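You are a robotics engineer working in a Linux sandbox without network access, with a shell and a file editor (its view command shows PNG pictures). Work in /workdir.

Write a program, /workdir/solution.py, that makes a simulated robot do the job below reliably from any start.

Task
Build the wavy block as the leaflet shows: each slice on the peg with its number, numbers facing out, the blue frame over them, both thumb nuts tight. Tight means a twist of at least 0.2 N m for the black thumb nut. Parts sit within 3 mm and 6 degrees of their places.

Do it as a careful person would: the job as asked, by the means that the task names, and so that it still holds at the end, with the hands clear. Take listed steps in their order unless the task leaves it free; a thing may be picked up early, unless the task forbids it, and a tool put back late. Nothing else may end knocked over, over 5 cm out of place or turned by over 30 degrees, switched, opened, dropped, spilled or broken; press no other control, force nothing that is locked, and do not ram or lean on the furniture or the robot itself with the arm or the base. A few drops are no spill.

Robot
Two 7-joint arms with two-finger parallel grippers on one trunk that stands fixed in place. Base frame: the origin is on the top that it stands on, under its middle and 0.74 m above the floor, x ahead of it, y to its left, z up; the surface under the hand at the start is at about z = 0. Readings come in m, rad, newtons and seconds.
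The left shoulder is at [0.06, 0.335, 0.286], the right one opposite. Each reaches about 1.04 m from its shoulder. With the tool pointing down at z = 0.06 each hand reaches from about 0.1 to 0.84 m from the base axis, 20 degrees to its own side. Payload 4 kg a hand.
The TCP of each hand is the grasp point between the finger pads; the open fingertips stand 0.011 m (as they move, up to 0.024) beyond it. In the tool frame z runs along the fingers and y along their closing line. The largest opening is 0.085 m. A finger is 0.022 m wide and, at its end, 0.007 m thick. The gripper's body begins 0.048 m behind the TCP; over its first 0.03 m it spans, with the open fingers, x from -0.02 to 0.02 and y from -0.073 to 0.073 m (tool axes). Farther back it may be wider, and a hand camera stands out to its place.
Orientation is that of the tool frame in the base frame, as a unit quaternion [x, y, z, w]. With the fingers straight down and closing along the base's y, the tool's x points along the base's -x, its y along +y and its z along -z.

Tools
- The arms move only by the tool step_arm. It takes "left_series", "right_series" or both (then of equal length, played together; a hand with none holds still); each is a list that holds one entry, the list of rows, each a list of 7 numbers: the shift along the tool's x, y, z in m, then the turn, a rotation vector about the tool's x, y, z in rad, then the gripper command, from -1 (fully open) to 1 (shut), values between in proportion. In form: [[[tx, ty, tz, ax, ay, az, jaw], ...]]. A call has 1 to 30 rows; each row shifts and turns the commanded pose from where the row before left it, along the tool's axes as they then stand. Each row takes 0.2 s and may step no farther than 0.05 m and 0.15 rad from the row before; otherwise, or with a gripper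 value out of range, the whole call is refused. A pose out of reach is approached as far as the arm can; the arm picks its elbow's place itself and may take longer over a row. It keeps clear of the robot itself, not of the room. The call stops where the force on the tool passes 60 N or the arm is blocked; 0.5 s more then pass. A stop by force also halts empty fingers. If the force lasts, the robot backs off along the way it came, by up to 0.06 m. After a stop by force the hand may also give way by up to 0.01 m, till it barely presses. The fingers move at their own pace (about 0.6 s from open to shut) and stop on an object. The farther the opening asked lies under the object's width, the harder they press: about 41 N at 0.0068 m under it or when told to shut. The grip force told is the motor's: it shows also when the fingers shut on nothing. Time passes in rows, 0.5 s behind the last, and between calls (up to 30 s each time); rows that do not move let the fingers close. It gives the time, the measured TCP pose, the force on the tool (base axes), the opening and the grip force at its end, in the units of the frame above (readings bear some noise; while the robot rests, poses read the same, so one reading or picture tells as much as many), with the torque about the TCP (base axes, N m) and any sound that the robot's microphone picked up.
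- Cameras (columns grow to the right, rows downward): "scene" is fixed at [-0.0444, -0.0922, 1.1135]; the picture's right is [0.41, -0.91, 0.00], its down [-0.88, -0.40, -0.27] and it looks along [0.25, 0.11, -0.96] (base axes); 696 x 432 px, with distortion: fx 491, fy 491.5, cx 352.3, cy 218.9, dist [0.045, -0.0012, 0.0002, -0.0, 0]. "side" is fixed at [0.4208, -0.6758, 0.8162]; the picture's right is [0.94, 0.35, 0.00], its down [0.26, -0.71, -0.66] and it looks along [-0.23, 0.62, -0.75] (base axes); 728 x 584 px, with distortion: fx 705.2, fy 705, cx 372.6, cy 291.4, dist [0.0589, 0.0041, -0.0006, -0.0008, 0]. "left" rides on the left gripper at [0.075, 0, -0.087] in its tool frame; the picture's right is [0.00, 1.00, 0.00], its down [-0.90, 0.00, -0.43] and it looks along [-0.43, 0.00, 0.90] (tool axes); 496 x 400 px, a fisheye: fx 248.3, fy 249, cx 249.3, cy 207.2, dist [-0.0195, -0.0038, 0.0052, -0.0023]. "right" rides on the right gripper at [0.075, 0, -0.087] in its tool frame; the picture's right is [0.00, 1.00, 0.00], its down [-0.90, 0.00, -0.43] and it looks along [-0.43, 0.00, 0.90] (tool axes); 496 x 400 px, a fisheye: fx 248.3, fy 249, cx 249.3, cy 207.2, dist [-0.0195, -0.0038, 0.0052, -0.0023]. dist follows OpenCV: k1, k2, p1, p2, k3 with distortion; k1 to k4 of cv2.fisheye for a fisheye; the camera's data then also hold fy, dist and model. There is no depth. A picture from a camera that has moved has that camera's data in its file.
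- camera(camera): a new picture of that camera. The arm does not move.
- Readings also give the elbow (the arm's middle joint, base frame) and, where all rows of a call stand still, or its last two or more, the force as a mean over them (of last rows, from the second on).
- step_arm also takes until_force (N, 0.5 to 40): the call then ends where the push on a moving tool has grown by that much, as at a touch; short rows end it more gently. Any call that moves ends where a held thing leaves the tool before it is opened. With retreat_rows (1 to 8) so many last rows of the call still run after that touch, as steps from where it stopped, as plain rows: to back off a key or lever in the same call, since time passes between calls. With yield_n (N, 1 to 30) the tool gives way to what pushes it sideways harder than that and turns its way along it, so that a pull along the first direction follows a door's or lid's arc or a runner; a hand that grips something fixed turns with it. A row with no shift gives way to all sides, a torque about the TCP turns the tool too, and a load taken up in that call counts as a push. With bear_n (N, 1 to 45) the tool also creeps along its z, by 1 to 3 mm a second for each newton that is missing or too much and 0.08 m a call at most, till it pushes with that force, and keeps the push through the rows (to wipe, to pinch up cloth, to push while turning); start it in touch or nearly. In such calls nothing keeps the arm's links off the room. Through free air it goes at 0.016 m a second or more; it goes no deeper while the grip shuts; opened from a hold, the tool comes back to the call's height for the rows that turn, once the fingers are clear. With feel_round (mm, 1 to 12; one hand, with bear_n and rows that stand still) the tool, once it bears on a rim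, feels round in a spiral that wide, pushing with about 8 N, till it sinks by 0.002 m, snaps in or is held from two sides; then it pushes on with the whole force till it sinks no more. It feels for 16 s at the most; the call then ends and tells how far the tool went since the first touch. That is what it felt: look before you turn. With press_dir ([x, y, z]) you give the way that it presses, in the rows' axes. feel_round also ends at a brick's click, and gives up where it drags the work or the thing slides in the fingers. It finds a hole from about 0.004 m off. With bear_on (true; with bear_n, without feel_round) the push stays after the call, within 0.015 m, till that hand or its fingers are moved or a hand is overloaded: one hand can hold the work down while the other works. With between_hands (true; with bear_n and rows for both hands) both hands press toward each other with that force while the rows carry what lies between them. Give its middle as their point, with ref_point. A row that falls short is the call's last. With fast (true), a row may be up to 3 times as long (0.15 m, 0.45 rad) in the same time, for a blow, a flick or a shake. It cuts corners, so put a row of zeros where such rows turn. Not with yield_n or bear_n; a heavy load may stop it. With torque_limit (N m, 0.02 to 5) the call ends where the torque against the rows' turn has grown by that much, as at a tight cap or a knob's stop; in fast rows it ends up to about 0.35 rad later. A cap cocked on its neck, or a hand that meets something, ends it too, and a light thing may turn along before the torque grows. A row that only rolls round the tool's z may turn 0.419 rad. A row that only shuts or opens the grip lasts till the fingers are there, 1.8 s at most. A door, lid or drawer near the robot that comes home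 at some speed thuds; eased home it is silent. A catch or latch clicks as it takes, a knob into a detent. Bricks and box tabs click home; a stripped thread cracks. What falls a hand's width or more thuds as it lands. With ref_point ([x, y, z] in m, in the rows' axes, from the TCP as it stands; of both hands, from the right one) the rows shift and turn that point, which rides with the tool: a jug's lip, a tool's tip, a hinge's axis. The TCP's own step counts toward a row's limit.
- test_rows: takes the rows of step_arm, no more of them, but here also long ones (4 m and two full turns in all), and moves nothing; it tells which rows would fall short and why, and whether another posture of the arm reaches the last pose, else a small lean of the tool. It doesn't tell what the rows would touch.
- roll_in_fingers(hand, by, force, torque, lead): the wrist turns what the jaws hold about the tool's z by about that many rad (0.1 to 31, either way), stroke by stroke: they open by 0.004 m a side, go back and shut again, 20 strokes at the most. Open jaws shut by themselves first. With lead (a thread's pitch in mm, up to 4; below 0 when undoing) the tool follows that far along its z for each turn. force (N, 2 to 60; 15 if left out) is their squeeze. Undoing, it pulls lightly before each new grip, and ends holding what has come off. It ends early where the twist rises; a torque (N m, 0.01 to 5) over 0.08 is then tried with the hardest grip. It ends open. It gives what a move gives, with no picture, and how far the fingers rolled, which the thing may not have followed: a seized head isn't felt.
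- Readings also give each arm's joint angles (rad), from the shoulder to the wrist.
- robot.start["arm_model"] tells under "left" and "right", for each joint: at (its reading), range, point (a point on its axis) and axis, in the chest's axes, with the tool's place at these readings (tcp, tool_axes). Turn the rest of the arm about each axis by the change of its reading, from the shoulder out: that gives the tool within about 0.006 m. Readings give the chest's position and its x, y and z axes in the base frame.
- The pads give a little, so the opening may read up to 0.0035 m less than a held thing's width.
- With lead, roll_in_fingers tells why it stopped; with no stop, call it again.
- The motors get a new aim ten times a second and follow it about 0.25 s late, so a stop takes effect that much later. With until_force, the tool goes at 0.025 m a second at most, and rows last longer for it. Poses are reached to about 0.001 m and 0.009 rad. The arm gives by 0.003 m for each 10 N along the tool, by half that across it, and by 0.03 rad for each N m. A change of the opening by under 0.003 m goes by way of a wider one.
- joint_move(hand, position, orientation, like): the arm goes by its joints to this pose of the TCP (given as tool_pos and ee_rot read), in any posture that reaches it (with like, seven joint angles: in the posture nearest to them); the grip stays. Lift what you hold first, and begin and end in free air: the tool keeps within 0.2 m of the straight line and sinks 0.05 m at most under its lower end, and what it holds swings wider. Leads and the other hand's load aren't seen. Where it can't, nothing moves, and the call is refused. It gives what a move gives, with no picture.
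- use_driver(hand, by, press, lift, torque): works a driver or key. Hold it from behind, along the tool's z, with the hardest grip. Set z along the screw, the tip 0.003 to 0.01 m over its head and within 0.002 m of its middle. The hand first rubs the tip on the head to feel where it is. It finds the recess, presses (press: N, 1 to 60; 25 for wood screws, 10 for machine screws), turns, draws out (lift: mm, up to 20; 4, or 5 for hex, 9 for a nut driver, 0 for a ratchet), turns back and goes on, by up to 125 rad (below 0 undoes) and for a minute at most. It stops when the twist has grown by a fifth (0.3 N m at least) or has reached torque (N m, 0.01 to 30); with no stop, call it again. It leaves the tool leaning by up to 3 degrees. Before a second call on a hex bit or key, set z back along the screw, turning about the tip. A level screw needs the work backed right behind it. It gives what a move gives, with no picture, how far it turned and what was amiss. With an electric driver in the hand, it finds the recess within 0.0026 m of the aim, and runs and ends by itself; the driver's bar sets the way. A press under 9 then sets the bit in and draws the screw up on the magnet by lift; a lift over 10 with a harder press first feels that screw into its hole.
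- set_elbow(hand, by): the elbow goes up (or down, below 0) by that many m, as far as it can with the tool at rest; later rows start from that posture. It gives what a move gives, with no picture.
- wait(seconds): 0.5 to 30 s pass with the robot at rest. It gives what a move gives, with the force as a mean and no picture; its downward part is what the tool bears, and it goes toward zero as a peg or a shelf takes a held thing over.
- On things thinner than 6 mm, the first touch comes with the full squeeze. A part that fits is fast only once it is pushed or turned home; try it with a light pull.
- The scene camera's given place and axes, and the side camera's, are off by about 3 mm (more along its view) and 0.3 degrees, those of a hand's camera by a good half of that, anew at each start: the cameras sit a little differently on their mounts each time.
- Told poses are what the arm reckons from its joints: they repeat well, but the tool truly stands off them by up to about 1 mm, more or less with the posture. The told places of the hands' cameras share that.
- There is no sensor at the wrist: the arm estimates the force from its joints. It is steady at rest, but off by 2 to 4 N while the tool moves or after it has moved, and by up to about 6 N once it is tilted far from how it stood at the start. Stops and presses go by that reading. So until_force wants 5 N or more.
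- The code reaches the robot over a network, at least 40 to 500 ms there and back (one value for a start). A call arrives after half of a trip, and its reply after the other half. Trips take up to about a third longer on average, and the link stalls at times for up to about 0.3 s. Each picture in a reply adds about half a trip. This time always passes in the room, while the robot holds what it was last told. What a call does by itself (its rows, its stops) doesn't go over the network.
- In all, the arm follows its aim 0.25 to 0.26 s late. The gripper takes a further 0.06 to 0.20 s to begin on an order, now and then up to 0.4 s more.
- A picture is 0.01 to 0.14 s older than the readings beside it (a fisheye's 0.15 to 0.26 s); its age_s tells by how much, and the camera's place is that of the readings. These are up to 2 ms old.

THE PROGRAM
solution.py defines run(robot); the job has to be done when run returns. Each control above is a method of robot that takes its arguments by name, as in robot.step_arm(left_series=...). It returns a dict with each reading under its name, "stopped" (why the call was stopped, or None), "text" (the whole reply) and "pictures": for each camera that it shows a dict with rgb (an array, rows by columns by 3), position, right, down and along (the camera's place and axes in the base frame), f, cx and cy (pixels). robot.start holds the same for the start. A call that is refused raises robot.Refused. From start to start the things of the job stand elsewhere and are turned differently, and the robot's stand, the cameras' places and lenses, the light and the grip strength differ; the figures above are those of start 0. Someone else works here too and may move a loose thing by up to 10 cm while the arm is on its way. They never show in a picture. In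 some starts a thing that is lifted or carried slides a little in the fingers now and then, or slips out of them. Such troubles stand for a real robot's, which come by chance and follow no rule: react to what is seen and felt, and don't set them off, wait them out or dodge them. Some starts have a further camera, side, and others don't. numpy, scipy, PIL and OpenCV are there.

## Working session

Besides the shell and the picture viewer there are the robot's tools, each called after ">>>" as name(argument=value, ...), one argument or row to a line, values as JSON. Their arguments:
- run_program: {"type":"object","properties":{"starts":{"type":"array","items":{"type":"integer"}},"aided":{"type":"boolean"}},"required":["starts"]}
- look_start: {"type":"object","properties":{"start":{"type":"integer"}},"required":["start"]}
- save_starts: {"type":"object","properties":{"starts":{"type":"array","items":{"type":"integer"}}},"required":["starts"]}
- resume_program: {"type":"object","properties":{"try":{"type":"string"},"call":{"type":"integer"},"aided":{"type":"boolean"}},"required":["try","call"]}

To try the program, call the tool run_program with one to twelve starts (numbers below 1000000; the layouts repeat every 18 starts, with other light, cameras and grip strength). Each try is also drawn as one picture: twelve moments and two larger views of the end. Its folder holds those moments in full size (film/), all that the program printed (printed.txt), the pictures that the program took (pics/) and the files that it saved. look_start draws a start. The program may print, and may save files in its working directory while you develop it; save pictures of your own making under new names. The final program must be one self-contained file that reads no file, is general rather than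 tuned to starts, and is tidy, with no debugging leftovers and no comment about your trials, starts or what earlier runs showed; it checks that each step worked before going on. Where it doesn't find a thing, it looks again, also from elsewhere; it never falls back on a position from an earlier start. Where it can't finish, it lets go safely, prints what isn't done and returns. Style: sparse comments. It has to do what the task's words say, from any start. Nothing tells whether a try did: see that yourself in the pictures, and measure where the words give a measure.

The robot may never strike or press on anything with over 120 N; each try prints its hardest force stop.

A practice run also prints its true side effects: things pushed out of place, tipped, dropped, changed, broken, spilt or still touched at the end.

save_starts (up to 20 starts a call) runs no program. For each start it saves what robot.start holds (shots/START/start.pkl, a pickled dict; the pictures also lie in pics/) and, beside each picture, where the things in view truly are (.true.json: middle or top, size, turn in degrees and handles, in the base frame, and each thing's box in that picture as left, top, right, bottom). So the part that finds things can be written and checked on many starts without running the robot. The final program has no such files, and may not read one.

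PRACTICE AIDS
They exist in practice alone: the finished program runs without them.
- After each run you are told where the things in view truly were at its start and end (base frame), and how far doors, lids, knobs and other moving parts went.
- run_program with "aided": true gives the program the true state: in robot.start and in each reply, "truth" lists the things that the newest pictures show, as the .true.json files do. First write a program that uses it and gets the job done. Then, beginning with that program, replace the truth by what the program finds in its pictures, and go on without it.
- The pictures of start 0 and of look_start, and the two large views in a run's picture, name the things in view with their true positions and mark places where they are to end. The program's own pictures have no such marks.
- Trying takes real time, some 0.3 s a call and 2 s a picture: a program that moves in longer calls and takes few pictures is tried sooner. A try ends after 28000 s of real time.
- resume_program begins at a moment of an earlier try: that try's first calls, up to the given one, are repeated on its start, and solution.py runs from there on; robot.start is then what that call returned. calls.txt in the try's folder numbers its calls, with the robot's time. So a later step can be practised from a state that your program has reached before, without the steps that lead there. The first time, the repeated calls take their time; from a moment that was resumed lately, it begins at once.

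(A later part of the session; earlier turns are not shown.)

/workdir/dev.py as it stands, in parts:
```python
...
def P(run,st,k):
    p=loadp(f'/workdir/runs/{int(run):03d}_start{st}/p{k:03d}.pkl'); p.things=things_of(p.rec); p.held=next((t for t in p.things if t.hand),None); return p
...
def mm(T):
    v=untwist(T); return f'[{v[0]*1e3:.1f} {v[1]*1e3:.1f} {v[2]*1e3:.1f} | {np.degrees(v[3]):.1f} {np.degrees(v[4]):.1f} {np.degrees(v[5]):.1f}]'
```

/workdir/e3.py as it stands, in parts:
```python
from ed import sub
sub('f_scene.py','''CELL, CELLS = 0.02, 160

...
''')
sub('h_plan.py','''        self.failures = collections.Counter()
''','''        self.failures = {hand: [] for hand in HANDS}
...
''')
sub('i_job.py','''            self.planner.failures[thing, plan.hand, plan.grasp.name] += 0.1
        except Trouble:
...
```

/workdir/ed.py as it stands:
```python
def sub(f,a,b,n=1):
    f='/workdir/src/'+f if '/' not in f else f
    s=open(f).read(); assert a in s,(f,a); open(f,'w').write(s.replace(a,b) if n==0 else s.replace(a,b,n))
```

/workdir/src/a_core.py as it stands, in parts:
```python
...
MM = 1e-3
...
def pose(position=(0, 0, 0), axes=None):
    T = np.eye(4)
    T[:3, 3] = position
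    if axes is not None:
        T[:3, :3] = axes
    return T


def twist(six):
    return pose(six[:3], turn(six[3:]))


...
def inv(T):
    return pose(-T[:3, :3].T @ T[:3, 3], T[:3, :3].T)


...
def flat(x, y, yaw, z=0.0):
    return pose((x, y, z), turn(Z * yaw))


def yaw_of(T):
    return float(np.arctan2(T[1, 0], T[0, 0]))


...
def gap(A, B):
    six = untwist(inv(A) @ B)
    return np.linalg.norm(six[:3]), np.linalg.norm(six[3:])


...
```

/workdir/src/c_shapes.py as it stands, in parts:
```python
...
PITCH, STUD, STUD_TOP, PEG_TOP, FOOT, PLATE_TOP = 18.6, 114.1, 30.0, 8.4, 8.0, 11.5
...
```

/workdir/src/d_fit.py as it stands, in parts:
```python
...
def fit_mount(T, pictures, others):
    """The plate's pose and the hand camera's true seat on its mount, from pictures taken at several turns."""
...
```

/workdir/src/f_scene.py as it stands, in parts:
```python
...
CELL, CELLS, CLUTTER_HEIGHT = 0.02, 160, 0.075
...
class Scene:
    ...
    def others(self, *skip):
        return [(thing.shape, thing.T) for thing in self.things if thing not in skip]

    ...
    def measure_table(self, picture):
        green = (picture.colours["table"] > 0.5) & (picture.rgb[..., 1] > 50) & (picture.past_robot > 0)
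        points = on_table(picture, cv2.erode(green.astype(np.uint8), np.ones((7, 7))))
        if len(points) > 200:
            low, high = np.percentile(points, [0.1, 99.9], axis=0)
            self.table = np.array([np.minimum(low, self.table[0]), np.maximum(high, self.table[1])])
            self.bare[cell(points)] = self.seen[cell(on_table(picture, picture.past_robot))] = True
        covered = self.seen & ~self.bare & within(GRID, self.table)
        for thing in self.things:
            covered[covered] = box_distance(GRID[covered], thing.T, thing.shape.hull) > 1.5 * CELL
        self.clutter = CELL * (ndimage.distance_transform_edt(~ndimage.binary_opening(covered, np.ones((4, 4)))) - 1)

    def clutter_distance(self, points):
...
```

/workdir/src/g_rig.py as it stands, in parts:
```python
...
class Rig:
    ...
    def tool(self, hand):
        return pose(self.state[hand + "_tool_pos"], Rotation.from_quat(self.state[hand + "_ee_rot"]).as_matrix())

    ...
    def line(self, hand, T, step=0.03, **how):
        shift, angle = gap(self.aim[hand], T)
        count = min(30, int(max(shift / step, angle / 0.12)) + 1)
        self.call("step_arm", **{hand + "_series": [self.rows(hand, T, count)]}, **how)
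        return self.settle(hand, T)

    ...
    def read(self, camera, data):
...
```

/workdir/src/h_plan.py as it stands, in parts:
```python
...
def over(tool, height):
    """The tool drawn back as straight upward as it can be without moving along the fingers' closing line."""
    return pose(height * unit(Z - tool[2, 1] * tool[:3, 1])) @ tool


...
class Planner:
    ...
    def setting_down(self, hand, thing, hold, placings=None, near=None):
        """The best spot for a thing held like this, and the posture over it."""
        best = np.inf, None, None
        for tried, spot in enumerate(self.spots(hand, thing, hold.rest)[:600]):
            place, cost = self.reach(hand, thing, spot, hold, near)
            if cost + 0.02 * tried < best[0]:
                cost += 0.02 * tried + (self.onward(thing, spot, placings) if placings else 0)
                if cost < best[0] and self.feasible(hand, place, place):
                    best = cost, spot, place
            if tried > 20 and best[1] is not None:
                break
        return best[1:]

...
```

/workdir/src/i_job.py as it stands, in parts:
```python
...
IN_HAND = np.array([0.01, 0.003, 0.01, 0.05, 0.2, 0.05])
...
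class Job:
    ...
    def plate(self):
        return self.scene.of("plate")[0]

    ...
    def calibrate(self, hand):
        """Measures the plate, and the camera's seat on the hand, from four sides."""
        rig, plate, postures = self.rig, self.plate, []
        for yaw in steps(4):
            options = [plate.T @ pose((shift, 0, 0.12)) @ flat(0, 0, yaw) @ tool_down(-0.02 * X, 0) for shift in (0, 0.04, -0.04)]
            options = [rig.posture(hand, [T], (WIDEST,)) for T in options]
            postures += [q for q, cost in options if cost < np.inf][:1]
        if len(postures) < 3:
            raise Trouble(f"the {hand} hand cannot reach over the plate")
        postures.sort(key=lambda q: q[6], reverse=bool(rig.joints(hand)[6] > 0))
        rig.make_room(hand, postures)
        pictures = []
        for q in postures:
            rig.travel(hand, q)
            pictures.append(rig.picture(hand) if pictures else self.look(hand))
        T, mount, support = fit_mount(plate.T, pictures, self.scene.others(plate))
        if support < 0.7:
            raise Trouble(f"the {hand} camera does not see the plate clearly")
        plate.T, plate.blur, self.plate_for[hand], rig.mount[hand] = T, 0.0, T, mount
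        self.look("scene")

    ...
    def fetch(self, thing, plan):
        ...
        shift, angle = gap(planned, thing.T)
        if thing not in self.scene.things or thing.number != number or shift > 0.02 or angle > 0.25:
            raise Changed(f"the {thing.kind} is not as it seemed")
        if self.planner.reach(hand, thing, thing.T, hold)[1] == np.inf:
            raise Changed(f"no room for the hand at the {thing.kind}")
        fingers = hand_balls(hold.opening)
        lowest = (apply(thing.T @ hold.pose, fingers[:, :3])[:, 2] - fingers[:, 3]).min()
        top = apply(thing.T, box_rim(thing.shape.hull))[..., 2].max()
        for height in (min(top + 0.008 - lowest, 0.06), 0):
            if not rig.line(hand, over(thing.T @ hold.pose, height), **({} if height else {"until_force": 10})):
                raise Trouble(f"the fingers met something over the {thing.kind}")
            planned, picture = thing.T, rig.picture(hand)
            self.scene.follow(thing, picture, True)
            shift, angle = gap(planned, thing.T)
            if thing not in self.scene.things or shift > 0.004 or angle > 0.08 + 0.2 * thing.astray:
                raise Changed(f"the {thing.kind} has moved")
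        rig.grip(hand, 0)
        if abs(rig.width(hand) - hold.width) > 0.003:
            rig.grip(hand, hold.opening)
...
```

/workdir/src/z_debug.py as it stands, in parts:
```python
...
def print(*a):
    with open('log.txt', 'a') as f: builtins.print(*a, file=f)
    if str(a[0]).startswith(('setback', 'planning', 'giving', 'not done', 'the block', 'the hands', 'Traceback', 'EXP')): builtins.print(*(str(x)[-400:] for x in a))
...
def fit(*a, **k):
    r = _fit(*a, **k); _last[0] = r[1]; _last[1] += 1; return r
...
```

View /workdir/v/a.png

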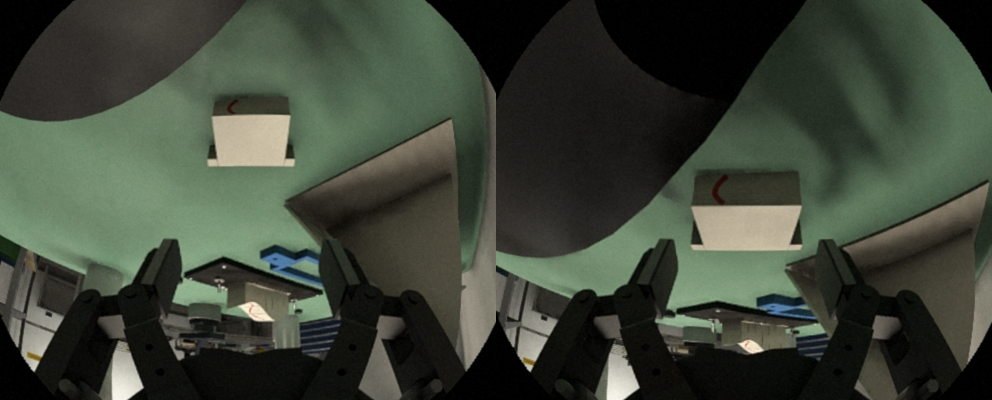

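```bash
cd /workdir; cat > e4.py <<'E'
from ed import sub
sub('f_scene.py','''        self.clutter = CELL * (ndimage.distance_transform_edt(~ndimage.binary_opening(covered, np.ones((4, 4)))) - 1)
''','''        patches = ndimage.binary_dilation(ndimage.binary_opening(covered, np.ones((4, 4))), iterations=2, mask=covered)
        self.clutter = CELL * (ndimage.distance_transform_edt(~patches) - 1)
''')
sub('i_job.py','''        T, mount, support = fit_mount(plate.T, pictures, self.scene.others(plate))
''','''        rough = flat(*plate.T[:2, 3], yaw_of(plate.T), PLATE_TOP * MM)
        T, mount, support = fit_mount(rough, pictures, self.scene.others(plate))
''')
sub('i_job.py','''        for height in (min(top + 0.008 - lowest, 0.06), 0):
            if not rig.line(hand, over(thing.T @ hold.pose, height), **({} if height else {"until_force": 10})):
''','''        gently = {"until_force": 10}
        for height in (min(top + 0.008 - lowest, 0.06), 0):
            if not rig.line(hand, over(thing.T @ hold.pose, height), **(gently if thing.astray or not height else {})):
''')
sub('h_plan.py','''            if tried > 20 and best[1] is not None:
''','''            if tried > (20 if best[0] < 6 else 150) and best[1] is not None:
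''')
E
python3 e4.py
cat > t45.py <<'E'
from dev import *
for st in range(30,42):
    log=open(f'runs/018_start{st}/log.txt').read().split('\n'); ks=[]
    out=[]
    for l in log:
        m=re.match(r'\s+picture p(\d+) (left|right)',l)
        if m: ks.append((int(m[1]),m[2]))
        if l.startswith('CALIBRATED'):
            h=l.split()[1]; sel=[k for k,hh in ks if hh==h and k>3][-4:]; ks=[]
            ps=[P(18,st,k) for k in sel]; th=ps[-1].things; pl=[t for t in th if t.kind=='plate'][0]
            T,mount,s=fit_mount(flat(*pl.T[:2,3],yaw_of(pl.T),0.0115),ps,[(t.shape,t.T) for t in th if t is not pl])
            print(st,h,mm(T),mm(mount),'%.2f'%s,'| was',l.split('plate ')[1])
E
python3 t45.py
```

```text
30 left [289.6 -139.1 11.5 | -0.0 0.0 -90.2] [0.3 0.7 -1.7 | -0.0 0.1 0.0] 0.89 | was [289.6 -139.0 10.1 | -0.2 0.1 -90.2] mount [0.4 0.1 -0.5 | -0.0 0.1 0.0]
30 right [289.8 -141.1 11.5 | -0.0 -0.0 -90.1] [-1.1 -0.1 -2.8 | -0.0 0.0 0.0] 0.88 | was [289.8 -141.1 10.1 | -0.2 0.1 -90.1] mount [-1.1 -0.7 -1.5 | 0.0 0.0 0.0]
31 left [289.8 60.5 11.5 | 0.0 -0.0 -90.2] [0.2 -0.6 -0.4 | -0.1 0.1 0.0] 0.89 | was [289.9 60.5 11.5 | -0.1 0.1 -90.2] mount [0.2 -0.5 -0.4 | -0.1 0.1 0.0]
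31 right [290.2 59.2 11.5 | -0.0 0.0 -90.0] [0.9 -0.1 -1.6 | 0.0 -0.1 -0.0] 0.89 | was [290.2 59.3 11.5 | -0.1 0.1 -90.0] mount [0.9 -0.1 -1.6 | 0.0 -0.0 -0.0]
32 left [240.0 9.7 11.5 | -0.0 0.0 -90.2] [-0.1 0.8 0.4 | -0.2 -0.0 -0.0] 0.87 | was [240.1 9.6 11.5 | -0.2 0.2 -90.2] mount [-0.1 0.8 0.4 | -0.2 -0.0 -0.0]
32 right [242.0 12.2 11.5 | 0.0 0.0 -90.0] [0.4 -1.9 -1.9 | -0.1 0.0 0.0] 0.87 | was [242.0 12.2 11.5 | -0.1 0.2 -90.0] mount [0.5 -1.9 -1.9 | -0.1 0.0 0.0]
33 left [289.3 160.2 11.5 | 0.0 0.0 -90.2] [-0.7 1.0 1.5 | -0.0 0.0 0.0] 0.91 | was [289.3 160.2 12.3 | 0.1 0.1 -90.2] mount [-0.7 1.3 0.8 | -0.0 0.0 0.0]
33 right [291.0 161.1 11.5 | 0.0 0.0 -89.9] [-0.7 -0.1 -0.3 | 0.0 0.0 0.0] 0.90 | was [291.0 161.0 12.2 | 0.1 0.1 -89.9] mount [-0.7 0.2 -0.9 | 0.0 0.0 0.0]
34 left [289.6 59.3 11.5 | -0.0 0.0 -90.1] [1.9 0.9 -1.7 | -0.1 0.0 0.0] 0.90 | was [289.6 59.4 9.8 | -0.1 0.0 -90.1] mount [1.9 0.2 -0.2 | -0.1 0.0 0.0]
34 right [290.6 60.3 11.5 | -0.0 0.0 -90.0] [-0.1 1.1 0.6 | -0.1 -0.0 -0.0] 0.90 | was [290.6 60.3 9.8 | -0.1 0.0 -90.0] mount [-0.1 0.4 2.2 | -0.0 -0.0 -0.0]
35 left [290.2 -40.8 11.5 | -0.0 -0.0 -90.0] [0.3 0.8 -0.4 | -0.1 -0.0 -0.0] 0.89 | was [290.2 -40.8 10.8 | -0.1 0.1 -90.0] mount [0.3 0.6 0.2 | -0.1 -0.0 -0.0]
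35 right [290.6 -39.0 11.5 | -0.0 0.0 -89.9] [1.1 0.0 1.8 | -0.0 0.1 0.0] 0.90 | was [290.7 -39.0 10.8 | -0.1 0.1 -89.9] mount [1.1 -0.2 2.4 | -0.0 0.1 0.0]
36 left [290.0 61.1 11.5 | -0.0 0.0 -90.1] [-0.1 -0.2 -2.1 | 0.0 -0.1 -0.0] 0.90 | was [290.0 61.1 9.8 | 0.1 0.1 -90.1] mount [-0.0 -0.9 -0.7 | 0.0 -0.1 -0.0]
36 right [290.8 59.1 11.5 | 0.0 0.0 -89.9] [-0.5 1.1 0.3 | 0.1 0.1 0.0] 0.88 | was [290.8 59.0 9.8 | 0.1 0.1 -89.9] mount [-0.5 0.4 1.8 | 0.1 0.1 0.0]
37 left [290.3 -139.6 11.5 | -0.0 0.0 -90.0] [0.7 0.4 0.3 | -0.0 0.0 0.0] 0.90 | was [290.3 -139.6 11.7 | -0.0 0.0 -90.0] mount [0.7 0.4 0.2 | -0.0 0.0 0.0]
37 right [291.3 -139.6 11.5 | -0.0 -0.0 -90.1] [0.1 0.1 -3.4 | 0.1 0.1 0.0] 0.89 | was [291.3 -139.6 11.7 | -0.0 0.0 -90.1] mount [0.1 0.1 -3.5 | 0.1 0.1 0.0]
38 left [290.3 60.3 11.5 | -0.0 -0.0 -90.2] [-0.5 -0.2 -0.1 | -0.0 0.1 0.0] 0.88 | was [290.3 60.4 11.5 | -0.2 -0.1 -90.2] mount [-0.4 -0.1 -0.1 | -0.0 0.1 0.0]
38 right [290.7 59.1 11.5 | 0.0 0.0 -89.9] [0.8 1.4 -0.7 | 0.1 -0.1 -0.0] 0.79 | was [290.7 59.2 11.5 | -0.2 -0.0 -89.9] mount [0.8 1.3 -0.8 | 0.1 -0.0 -0.0]
39 left [289.2 60.4 11.5 | -0.0 0.0 -90.1] [0.8 -0.3 0.3 | -0.0 -0.0 -0.0] 0.89 | was [289.2 60.3 11.9 | -0.1 0.2 -90.1] mount [0.8 -0.1 -0.0 | -0.0 -0.0 -0.0]
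39 right [289.9 60.7 11.5 | 0.0 0.0 -90.2] [0.3 1.4 2.1 | -0.1 0.1 0.1] 0.89 | was [289.9 60.7 11.9 | -0.1 0.2 -90.2] mount [0.4 1.6 1.7 | -0.1 0.1 0.1]
40 left [290.5 60.2 11.5 | 0.0 0.0 -90.1] [0.5 1.1 0.3 | 0.0 0.1 0.0] 0.92 | was [290.5 60.2 11.2 | -0.0 -0.0 -90.1] mount [0.5 1.0 0.5 | 0.0 0.1 0.0]
40 right [289.0 60.6 11.5 | 0.0 0.0 -90.2] [0.6 0.3 -1.6 | 0.0 0.0 0.0] 0.91 | was [289.0 60.6 11.2 | -0.0 -0.0 -90.2] mount [0.6 0.2 -1.4 | 0.0 0.0 0.0]
41 left [291.0 60.4 11.5 | 0.0 0.0 -90.1] [-0.4 -2.4 0.9 | -0.0 0.1 0.0] 0.90 | was [291.0 60.5 13.2 | -0.1 0.0 -90.1] mount [-0.4 -1.6 -0.6 | -0.0 0.1 0.0]
41 right [289.3 59.9 11.5 | 0.0 0.0 -89.8] [0.7 1.0 -2.6 | 0.0 0.0 0.0] 0.89 | was [289.3 59.9 13.2 | -0.1 0.1 -89.8] mount [0.7 1.7 -4.1 | 0.0 0.0 0.0]
```

```bash
cd /workdir; grep -h "     grip " runs/018_start*/log.txt | awk '{print $NF, $(NF-2)}' | sort | uniq -c | sort -k2,2n -k3,3n | awk '{print}' | head -70; grep -n "grip True.*fits \([2-9]\|[12][0-9]\)$" runs/018_start*/log.txt | cut -c1-160 | head -60
```

```text
      4 1 0.70
     10 1 0.71
      8 1 0.72
     22 1 0.73
     32 1 0.74
     17 1 0.75
     30 1 0.76
     29 1 0.77
     31 1 0.78
     36 1 0.79
     42 1 0.80
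     33 1 0.81
     35 1 0.82
     35 1 0.83
     32 1 0.84
     20 1 0.85
     14 1 0.86
     12 1 0.87
      5 1 0.88
      1 1 0.89
      1 1 0.90
      1 4 0.70
      1 4 0.72
      1 4 0.74
      2 4 0.76
      1 4 0.79
      1 4 0.80
      1 4 0.81
      1 4 0.87
      1 14 0.70
      1 14 0.71
      1 14 0.73
      1 14 0.75
      1 14 0.78
      1 16 0.72
      1 27 0.06
      1 27 0.10
      2 27 0.11
      2 27 0.12
      1 27 0.14
      2 27 0.15
      1 27 0.16
      2 27 0.19
      1 27 0.20
      1 27 0.22
      1 27 0.23
      1 27 0.26
      1 27 0.27
      1 27 0.28
      1 27 0.29
      4 27 0.30
      2 27 0.31
      2 27 0.33
      2 27 0.35
      1 27 0.37
      1 27 0.40
      1 27 0.41
runs/018_start30/log.txt:98:     grip True off nominal [-0.3 -0.3 -1.7 | -0.2 -0.3 0.6] support 0.19 fits 27
runs/018_start30/log.txt:163:     grip True off nominal [-0.1 0.0 -1.8 | -0.2 -0.9 0.1] support 0.35 fits 27
runs/018_start30/log.txt:204:     grip True off nominal [0.4 -0.0 -1.1 | 0.4 -0.8 -0.0] support 0.41 fits 27
runs/018_start30/log.txt:267:     grip True off nominal [-1.3 0.2 -1.8 | 0.4 -1.1 -0.9] support 0.30 fits 27
runs/018_start30/log.txt:284:     grip True off nominal [-1.1 0.1 -1.0 | 0.5 -0.8 -0.7] support 0.70 fits 14
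runs/018_start31/log.txt:192:     grip True off nominal [-1.9 0.2 -0.9 | -0.2 -0.6 -0.4] support 0.73 fits 14
runs/018_start31/log.txt:232:     grip True off nominal [0.4 0.2 -0.5 | -0.1 -1.0 0.0] support 0.35 fits 27
runs/018_start31/log.txt:272:     grip True off nominal [-1.2 0.1 -1.2 | -0.3 -0.8 -0.1] support 0.31 fits 27
runs/018_start31/log.txt:289:     grip True off nominal [-0.9 0.1 -0.2 | -0.5 -0.4 0.7] support 0.11 fits 27
runs/018_start31/log.txt:312:     grip True off nominal [0.7 0.2 0.1 | 0.2 -0.7 -0.1] support 0.19 fits 27
runs/018_start32/log.txt:73:     grip True off nominal [-1.2 -0.2 -2.5 | -0.3 -1.6 0.1] support 0.14 fits 27
runs/018_start32/log.txt:89:     grip True off nominal [0.1 -0.6 0.6 | 0.8 1.9 -0.4] support 0.72 fits 16
runs/018_start32/log.txt:198:     grip True off nominal [-1.7 -0.1 -2.4 | 0.0 -1.0 -0.6] support 0.11 fits 27
runs/018_start32/log.txt:350:     grip True off nominal [0.5 -0.2 -7.7 | 0.1 -1.5 -0.1] support 0.76 fits 4
runs/018_start32/log.txt:393:     grip True off nominal [-1.0 -0.0 -0.4 | 0.5 0.7 -0.6] support 0.37 fits 27
runs/018_start32/log.txt:410:     grip True off nominal [-1.5 -0.0 -1.5 | -0.0 -0.7 0.0] support 0.06 fits 27
runs/018_start32/log.txt:463:     grip True off nominal [-0.2 -0.0 -4.7 | 0.3 -1.7 -0.7] support 0.70 fits 4
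runs/018_start32/log.txt:480:     grip True off nominal [-0.4 -0.4 -5.0 | -0.5 -2.0 -0.2] support 0.12 fits 27
runs/018_start33/log.txt:148:     grip True off nominal [-0.6 -0.3 -5.9 | -0.2 -1.9 0.3] support 0.74 fits 4
runs/018_start33/log.txt:212:     grip True off nominal [-1.6 -0.4 -0.1 | -0.2 -0.4 0.5] support 0.78 fits 14
runs/018_start34/log.txt:445:     grip True off nominal [-0.9 -0.6 1.0 | -0.1 3.8 0.0] support 0.27 fits 27
runs/018_start35/log.txt:192:     grip True off nominal [0.4 -0.1 -7.6 | 0.4 -2.9 -0.4] support 0.72 fits 4
runs/018_start35/log.txt:233:     grip True off nominal [1.1 -0.2 -4.9 | 0.1 -1.5 0.3] support 0.79 fits 4
runs/018_start35/log.txt:275:     grip True off nominal [-0.9 0.0 -0.9 | -0.0 -1.2 -0.4] support 0.28 fits 27
runs/018_start35/log.txt:318:     grip True off nominal [-0.5 -0.1 -8.1 | 0.2 -2.9 -0.1] support 0.81 fits 4
runs/018_start35/log.txt:335:     grip True off nominal [-1.0 0.2 -8.6 | 0.7 -2.5 0.1] support 0.15 fits 27
runs/018_start36/log.txt:82:     grip True off nominal [0.0 0.1 -6.5 | -0.2 1.2 0.1] support 0.87 fits 4
runs/018_start36/log.txt:187:     grip True off nominal [0.1 -0.2 -1.8 | -0.4 -1.3 0.6] support 0.31 fits 27
runs/018_start36/log.txt:270:     grip True off nominal [-0.7 -0.4 -1.9 | -0.2 -1.2 -0.2] support 0.33 fits 27
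runs/018_start36/log.txt:311:     grip True off nominal [-0.7 -0.1 -1.9 | -0.3 -0.8 -0.3] support 0.22 fits 27
runs/018_start37/log.txt:73:     grip True off nominal [-0.3 -0.3 -0.8 | -0.6 -0.4 0.4] support 0.12 fits 27
runs/018_start37/log.txt:113:     grip True off nominal [-0.6 0.2 -1.1 | 0.9 -0.3 -0.3] support 0.16 fits 27
runs/018_start37/log.txt:179:     grip True off nominal [-0.5 -0.2 -0.8 | 0.2 -0.1 -0.3] support 0.33 fits 27
runs/018_start37/log.txt:283:     grip True off nominal [0.3 0.0 -1.3 | 0.2 -0.9 -0.5] support 0.26 fits 27
runs/018_start37/log.txt:324:     grip True off nominal [-0.4 -0.2 -1.1 | -0.1 -1.7 0.6] support 0.29 fits 27
runs/018_start38/log.txt:145:     grip True off nominal [0.8 -0.6 -1.1 | 0.6 -0.3 0.2] support 0.15 fits 27
runs/018_start38/log.txt:168:     grip True off nominal [-1.7 -0.3 -1.3 | 0.2 -1.0 -0.3] support 0.71 fits 14
runs/018_start38/log.txt:253:     grip True off nominal [-1.1 -0.3 -1.4 | 0.2 -1.1 -0.5] support 0.30 fits 27
runs/018_start38/log.txt:293:     grip True off nominal [-0.7 -0.3 -1.4 | 0.4 -0.6 -0.7] support 0.20 fits 27
runs/018_start39/log.txt:190:     grip True off nominal [-0.5 -0.3 -1.3 | 0.0 -0.8 -0.3] support 0.40 fits 27
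runs/018_start39/log.txt:254:     grip True off nominal [-0.6 -0.2 -8.3 | 0.2 -2.4 -0.3] support 0.76 fits 4
runs/018_start39/log.txt:422:     grip True off nominal [-0.3 -0.3 -5.5 | 0.4 -1.6 -0.4] support 0.80 fits 4
runs/018_start40/log.txt:249:     grip True off nominal [-0.7 -0.0 -1.1 | 0.1 -0.4 -0.4] support 0.30 fits 27
runs/018_start40/log.txt:316:     grip True off nominal [-1.0 0.2 -1.1 | 0.3 -0.1 -1.3] support 0.23 fits 27
runs/018_start40/log.txt:322:     grip True off nominal [-0.7 0.2 -1.5 | 0.3 -0.8 -1.1] support 0.10 fits 27
runs/018_start41/log.txt:270:     grip True off nominal [0.2 -0.3 -0.1 | -0.0 -0.8 -0.0] support 0.30 fits 27
runs/018_start41/log.txt:323:     grip True off nominal [-1.5 -0.1 -0.6 | 0.3 -0.6 -0.8] support 0.75 fits 14
```

```bash
cd /workdir; sed -n 66,104p runs/018_start32/log.txt | cut -c1-200; cat > t46.py <<'E'
from dev import *
for st in range(30,42):
    log=open(f'runs/018_start{st}/log.txt').read().split('\n'); k=None
    for l in log:
        m=re.match(r'\s+picture p(\d+) (left|right)',l)
        if m: k=int(m[1])
        if l.startswith('     grip') and not l.endswith('fits 1'):
            p=P(18,st,k); t=p.held; tool=p.tool
            others=[(o.shape,o.T) for o in p.things if o is not t and o.kind!='plate']
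            slides=[(0,0,0)]+sorted(itertools.product((0,-0.005,0.005),(0,0.005,0.01),(0,-0.17,0.17)),key=lambda s:np.count_nonzero(s))[1:]
            R=[fit(t.shape,tool@twist([x,0,z,0,a,0])@t.grip,[p],IN_HAND,others=others,axes=tool[:3,:3]) for x,z,a in slides]
            b=int(np.argmax([r[1] for r in R]))
            print(st,k,t.kind,t.number,'first %.2f'%R[0][1],mm(t.hold.pose@inv(tool)@R[0][0]),'best %d %.2f'%(b,R[b][1]),mm(t.hold.pose@inv(tool)@R[b][0]),'gap %.1f'%(1000*gap(R[0][0],R[b][0])[0]),flush=True)
E
python3 t46.py
```

```text
   picture p022 left (#50) cpu=31
     grip True off nominal [-1.1 -0.2 -2.4 | -0.3 -1.4 0.1] support 0.74 fits 1
     plate [-0.2 -0.7 -0.5 | -0.0 0.0 -0.0] support 0.88
     error [0.2 -0.4 89.2 | -0.0 -1.2 -0.1]
   #51 124.0 step_arm left  p=[0.2408, 0.0648, 0.1304] F=[-1.5, -1.9, -1.0] w=0.052 q7=0.571  
   #52 127.3 step_arm left {'until_force': 10} p=[0.2402, 0.0669, 0.063] F=[-0.5, -3.4, -1.8] w=0.052 q7=0.555  
   picture p023 left (#53) cpu=31
     grip True off nominal [-1.2 -0.2 -2.5 | -0.3 -1.6 0.1] support 0.14 fits 27
     plate [-0.4 -0.6 -0.6 | 0.0 -0.0 -0.0] support 0.84
     error [2.3 -0.1 12.8 | -0.3 -0.2 0.3]
   #54 128.9 step_arm left  p=[0.2405, 0.0679, 0.062] F=[-1.1, -3.0, -0.9] w=0.052 q7=0.548  
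   picture p024 left (#55) cpu=32
     grip True off nominal [-0.8 -0.1 -1.7 | 0.3 -0.9 -0.2] support 0.73 fits 1
     plate [-0.0 -0.9 -0.2 | 0.0 0.0 -0.0] support 0.85
     error [1.3 0.6 12.1 | 0.7 0.7 -0.5]
   #56 129.9 step_arm left  p=[0.2404, 0.0703, 0.0604] F=[-0.8, -1.9, -1.0] w=0.052 q7=0.572  
   picture p025 left (#57) cpu=32
     grip True off nominal [-0.6 -0.1 -1.5 | 0.4 -1.0 -0.3] support 0.74 fits 1
     plate [-0.0 -0.7 -0.1 | 0.0 -0.0 0.0] support 0.86
     error [-0.4 -0.4 10.6 | -0.1 0.0 -0.0]
   #58 131.0 step_arm left  p=[0.2404, 0.0701, 0.0604] F=[-0.9, -1.9, -0.8] w=0.052 q7=0.572  
   #59 132.9 step_arm left {'until_force': 9} p=[0.2402, 0.0696, 0.0509] F=[-1.1, -2.3, -0.2] w=0.052 q7=0.56 stopped in row 5 (left hand): TOUCH's line, as far along as the tool got 
   picture p026 left (#60) cpu=32
     grip True off nominal [0.1 -0.6 0.6 | 0.8 1.9 -0.4] support 0.72 fits 16
     plate [-0.0 -0.2 0.2 | 0.1 -0.0 0.0] support 0.84
     error [0.7 -0.9 3.0 | 0.7 2.9 -0.2]
   #61 134.2 step_arm left  p=[0.2407, 0.0698, 0.0598] F=[0.4, -3.4, -0.9] w=0.052 q7=0.574  
   picture p027 left (#62) cpu=32
     grip True off nominal [0.7 -0.9 1.5 | 0.9 2.1 -0.5] support 0.74 fits 1
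     plate [0.1 -0.3 -0.1 | 0.0 -0.0 0.0] support 0.86
     error [1.4 -1.1 12.8 | 0.4 2.7 -0.3]
   #63 135.2 step_arm left  p=[0.2411, 0.0718, 0.0578] F=[-0.2, -3.4, -0.6] w=0.052 q7=0.625  
   picture p028 left (#64) cpu=32
     grip True off nominal [0.7 -1.0 1.5 | 0.5 2.1 -0.3] support 0.77 fits 1
     plate [-0.0 -0.4 -0.0 | 0.0 0.0 0.0] support 0.85
     error [1.4 -0.7 10.6 | -0.2 -0.0 0.2]
   #65 136.3 step_arm left  p=[0.2413, 0.0721, 0.0578] F=[-3.0, -6.1, -0.3] w=0.052 q7=0.637  
   picture p029 left (#66) cpu=33
     grip True off nominal [0.8 -1.1 1.5 | 0.5 2.1 -0.3] support 0.75 fits 1
30 28 slice 2 first 0.66 [-0.0 -0.2 -1.3 | 0.1 -0.1 0.4] best 13 0.67 [-0.3 -0.3 -1.7 | -0.2 -0.3 0.6] gap 0.5
30 41 slice 4 first 0.69 [-0.1 0.0 -1.8 | -0.2 -0.9 0.1] best 0 0.69 [-0.1 0.0 -1.8 | -0.2 -0.9 0.1] gap 0.0
30 49 slice 5 first 0.62 [0.4 -0.0 -1.1 | 0.4 -0.8 -0.0] best 0 0.62 [0.4 -0.0 -1.1 | 0.4 -0.8 -0.0] gap 0.0
30 62 slice 6 first 0.65 [-1.2 0.1 -1.7 | 0.4 -1.1 -0.9] best 13 0.66 [-1.3 0.2 -1.8 | 0.4 -1.1 -0.9] gap 0.2
30 65 slice 6 first 0.70 [-0.9 0.0 -0.6 | 0.5 -0.6 -0.7] best 13 0.70 [-1.1 0.1 -1.0 | 0.5 -0.8 -0.7] gap 0.4
31 46 slice 4 first 0.67 [-0.5 -0.3 -0.0 | -1.1 -1.2 0.9] best 13 0.73 [-1.9 0.2 -0.9 | -0.2 -0.6 -0.4] gap 1.8
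31 54 slice 5 first 0.66 [0.4 0.2 -0.5 | -0.1 -1.0 0.0] best 0 0.66 [0.4 0.2 -0.5 | -0.1 -1.0 0.0] gap 0.0
31 62 slice 6 first 0.66 [-1.2 0.1 -1.2 | -0.2 -0.8 -0.1] best 13 0.68 [-1.2 0.1 -1.2 | -0.3 -0.8 -0.1] gap 0.1
31 65 slice 6 first 0.68 [-0.9 0.1 -0.2 | -0.5 -0.4 0.6] best 13 0.68 [-0.9 0.1 -0.2 | -0.5 -0.4 0.7] gap 0.1
31 70 slice 7 first 0.62 [0.7 0.2 0.1 | 0.2 -0.7 -0.1] best 0 0.62 [0.7 0.2 0.1 | 0.2 -0.7 -0.1] gap 0.0
32 23 slice 1 first 0.69 [-1.2 -0.2 -2.5 | -0.3 -1.6 0.1] best 0 0.69 [-1.2 -0.2 -2.5 | -0.3 -1.6 0.1] gap 0.0
32 26 slice 1 first 0.68 [-1.2 -0.3 -2.3 | -0.6 -1.4 0.3] best 15 0.72 [0.1 -0.6 0.6 | 0.8 1.9 -0.4] gap 3.2
32 46 slice 1 first 0.70 [-1.7 -0.1 -2.4 | 0.0 -1.0 -0.6] best 0 0.70 [-1.7 -0.1 -2.4 | 0.0 -1.0 -0.6] gap 0.0
32 76 slice 5 first 0.25 [0.2 -0.2 1.3 | -0.5 0.6 0.8] best 4 0.77 [0.8 -0.3 -6.8 | -0.4 -0.3 0.3] gap 8.1
32 84 slice 6 first 0.55 [-1.0 -0.0 -0.4 | 0.5 0.7 -0.6] best 0 0.55 [-1.0 -0.0 -0.4 | 0.5 0.7 -0.6] gap 0.0
32 87 slice 6 first 0.69 [-1.5 -0.0 -1.5 | -0.0 -0.7 0.0] best 0 0.69 [-1.5 -0.0 -1.5 | -0.0 -0.7 0.0] gap 0.0
32 97 slice 7 first 0.31 [-0.1 -0.3 1.4 | 0.7 0.6 -0.7] best 3 0.70 [-0.2 -0.0 -4.7 | 0.3 -1.7 -0.7] gap 6.1
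32 100 slice 7 first 0.61 [-0.4 -0.4 -5.0 | -0.5 -2.0 -0.2] best 0 0.61 [-0.4 -0.4 -5.0 | -0.5 -2.0 -0.2] gap 0.0
33 38 slice 3 first 0.49 [0.9 0.3 -3.6 | 1.1 -5.2 -0.3] best 14 0.74 [-0.8 -0.3 -6.2 | -0.1 -2.0 0.2] gap 3.1
33 51 slice 4 first 0.57 [0.5 -0.6 -0.1 | -0.7 -2.0 2.6] best 13 0.78 [-1.6 -0.4 -0.1 | -0.2 -0.4 0.5] gap 2.1
34 96 frame None first 0.66 [-0.9 -0.6 1.0 | -0.1 3.8 0.0] best 0 0.66 [-0.9 -0.6 1.0 | -0.1 3.8 0.0] gap 0.0
35 46 slice 4 first 0.25 [-0.5 -0.2 -1.2 | -1.0 -0.8 1.6] best 3 0.72 [0.4 -0.1 -7.6 | 0.4 -2.9 -0.4] gap 6.5
35 54 slice 5 first 0.35 [0.5 -0.3 1.1 | -0.5 0.1 0.1] best 3 0.79 [1.1 -0.2 -4.9 | 0.1 -1.5 0.3] gap 6.0
35 62 slice 6 first 0.63 [-0.3 -0.1 -0.6 | -0.3 -1.3 0.9] best 13 0.68 [-0.9 0.0 -0.9 | -0.0 -1.2 -0.4] gap 0.7
35 70 slice 7 first 0.31 [0.7 0.1 1.8 | -1.4 0.3 1.8] best 3 0.81 [-0.5 -0.1 -8.1 | 0.2 -2.9 -0.1] gap 10.0
35 73 slice 7 first 0.69 [-1.0 0.2 -8.6 | 0.7 -2.5 0.1] best 0 0.69 [-1.0 0.2 -8.6 | 0.7 -2.5 0.1] gap 0.0
36 25 slice 2 first 0.27 [1.5 0.5 -0.8 | 0.3 -1.3 0.9] best 14 0.88 [0.0 0.1 -6.5 | -0.2 1.2 0.1] gap 5.9
36 46 slice 4 first 0.68 [0.1 -0.2 -1.8 | -0.4 -1.3 0.6] best 0 0.68 [0.1 -0.2 -1.8 | -0.4 -1.3 0.6] gap 0.0
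36 62 slice 6 first 0.70 [-0.7 -0.4 -1.9 | -0.2 -1.2 -0.2] best 0 0.70 [-0.7 -0.4 -1.9 | -0.2 -1.2 -0.2] gap 0.0
36 70 slice 7 first 0.69 [-0.7 -0.1 -1.9 | -0.3 -0.8 -0.3] best 0 0.69 [-0.7 -0.1 -1.9 | -0.3 -0.8 -0.3] gap 0.0
37 24 slice 1 first 0.65 [-0.2 -0.3 -0.6 | -0.7 -0.5 0.4] best 13 0.65 [-0.3 -0.3 -0.8 | -0.6 -0.4 0.4] gap 0.2
37 32 slice 2 first 0.67 [-0.6 0.2 -1.1 | 0.9 -0.3 -0.3] best 0 0.67 [-0.6 0.2 -1.1 | 0.9 -0.3 -0.3] gap 0.0
37 45 slice 4 first 0.64 [-0.2 -0.2 -0.7 | 0.2 -0.4 -0.1] best 13 0.65 [-0.5 -0.2 -0.8 | 0.2 -0.1 -0.3] gap 0.3
37 66 slice 6 first 0.65 [0.3 0.0 -1.3 | 0.2 -0.9 -0.5] best 0 0.65 [0.3 0.0 -1.3 | 0.2 -0.9 -0.5] gap 0.0
37 74 slice 7 first 0.67 [-0.4 -0.2 -1.1 | -0.1 -1.7 0.6] best 0 0.67 [-0.4 -0.2 -1.1 | -0.1 -1.7 0.6] gap 0.0
38 36 slice 3 first 0.69 [0.8 -0.6 -1.1 | 0.6 -0.3 0.2] best 0 0.69 [0.8 -0.6 -1.1 | 0.6 -0.3 0.2] gap 0.0
38 41 slice 4 first 0.69 [-1.4 -0.4 -1.2 | 0.2 -1.2 -0.2] best 13 0.71 [-1.7 -0.3 -1.3 | 0.2 -1.0 -0.3] gap 0.3
38 58 slice 6 first 0.67 [-0.8 -0.5 -1.1 | 0.0 -1.1 -0.2] best 13 0.68 [-1.1 -0.3 -1.4 | 0.2 -1.1 -0.5] gap 0.5
38 66 slice 7 first 0.68 [-0.2 -0.5 -1.2 | 0.2 -1.0 -0.3] best 13 0.68 [-0.7 -0.3 -1.4 | 0.4 -0.6 -0.7] gap 0.6
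39 46 slice 4 first 0.67 [-0.0 -0.4 -0.8 | 0.1 -0.8 0.0] best 13 0.70 [-0.5 -0.3 -1.3 | 0.0 -0.8 -0.3] gap 0.7
39 59 slice 5 first 0.28 [-1.5 -0.5 -1.2 | -0.8 0.1 0.3] best 14 0.76 [-0.6 -0.1 -8.4 | 0.2 -2.4 -0.3] gap 7.3
39 96 slice 7 first 0.34 [-0.0 -0.6 1.7 | 1.1 1.0 -0.6] best 3 0.80 [-0.3 -0.3 -5.5 | 0.4 -1.6 -0.4] gap 7.1
40 57 slice 6 first 0.63 [-0.6 -0.1 -1.1 | 0.0 -0.5 -0.2] best 13 0.63 [-0.7 -0.0 -1.1 | 0.1 -0.4 -0.4] gap 0.1
40 70 slice 7 first 0.64 [-0.5 -0.1 -1.1 | -0.1 -0.6 -0.6] best 13 0.65 [-1.0 0.2 -1.1 | 0.3 -0.1 -1.3] gap 0.6
40 71 slice 7 first 0.69 [-0.7 0.2 -1.4 | 0.3 -0.7 -1.1] best 13 0.69 [-0.7 0.2 -1.5 | 0.3 -0.8 -1.1] gap 0.1
41 62 slice 6 first 0.66 [0.2 -0.3 -0.1 | -0.0 -0.8 -0.0] best 0 0.66 [0.2 -0.3 -0.1 | -0.0 -0.8 -0.0] gap 0.0
41 70 slice 7 first 0.63 [-0.7 -0.3 -0.7 | 0.0 -1.7 0.0] best 13 0.75 [-1.5 -0.1 -0.6 | 0.3 -0.6 -0.8] gap 0.8
```

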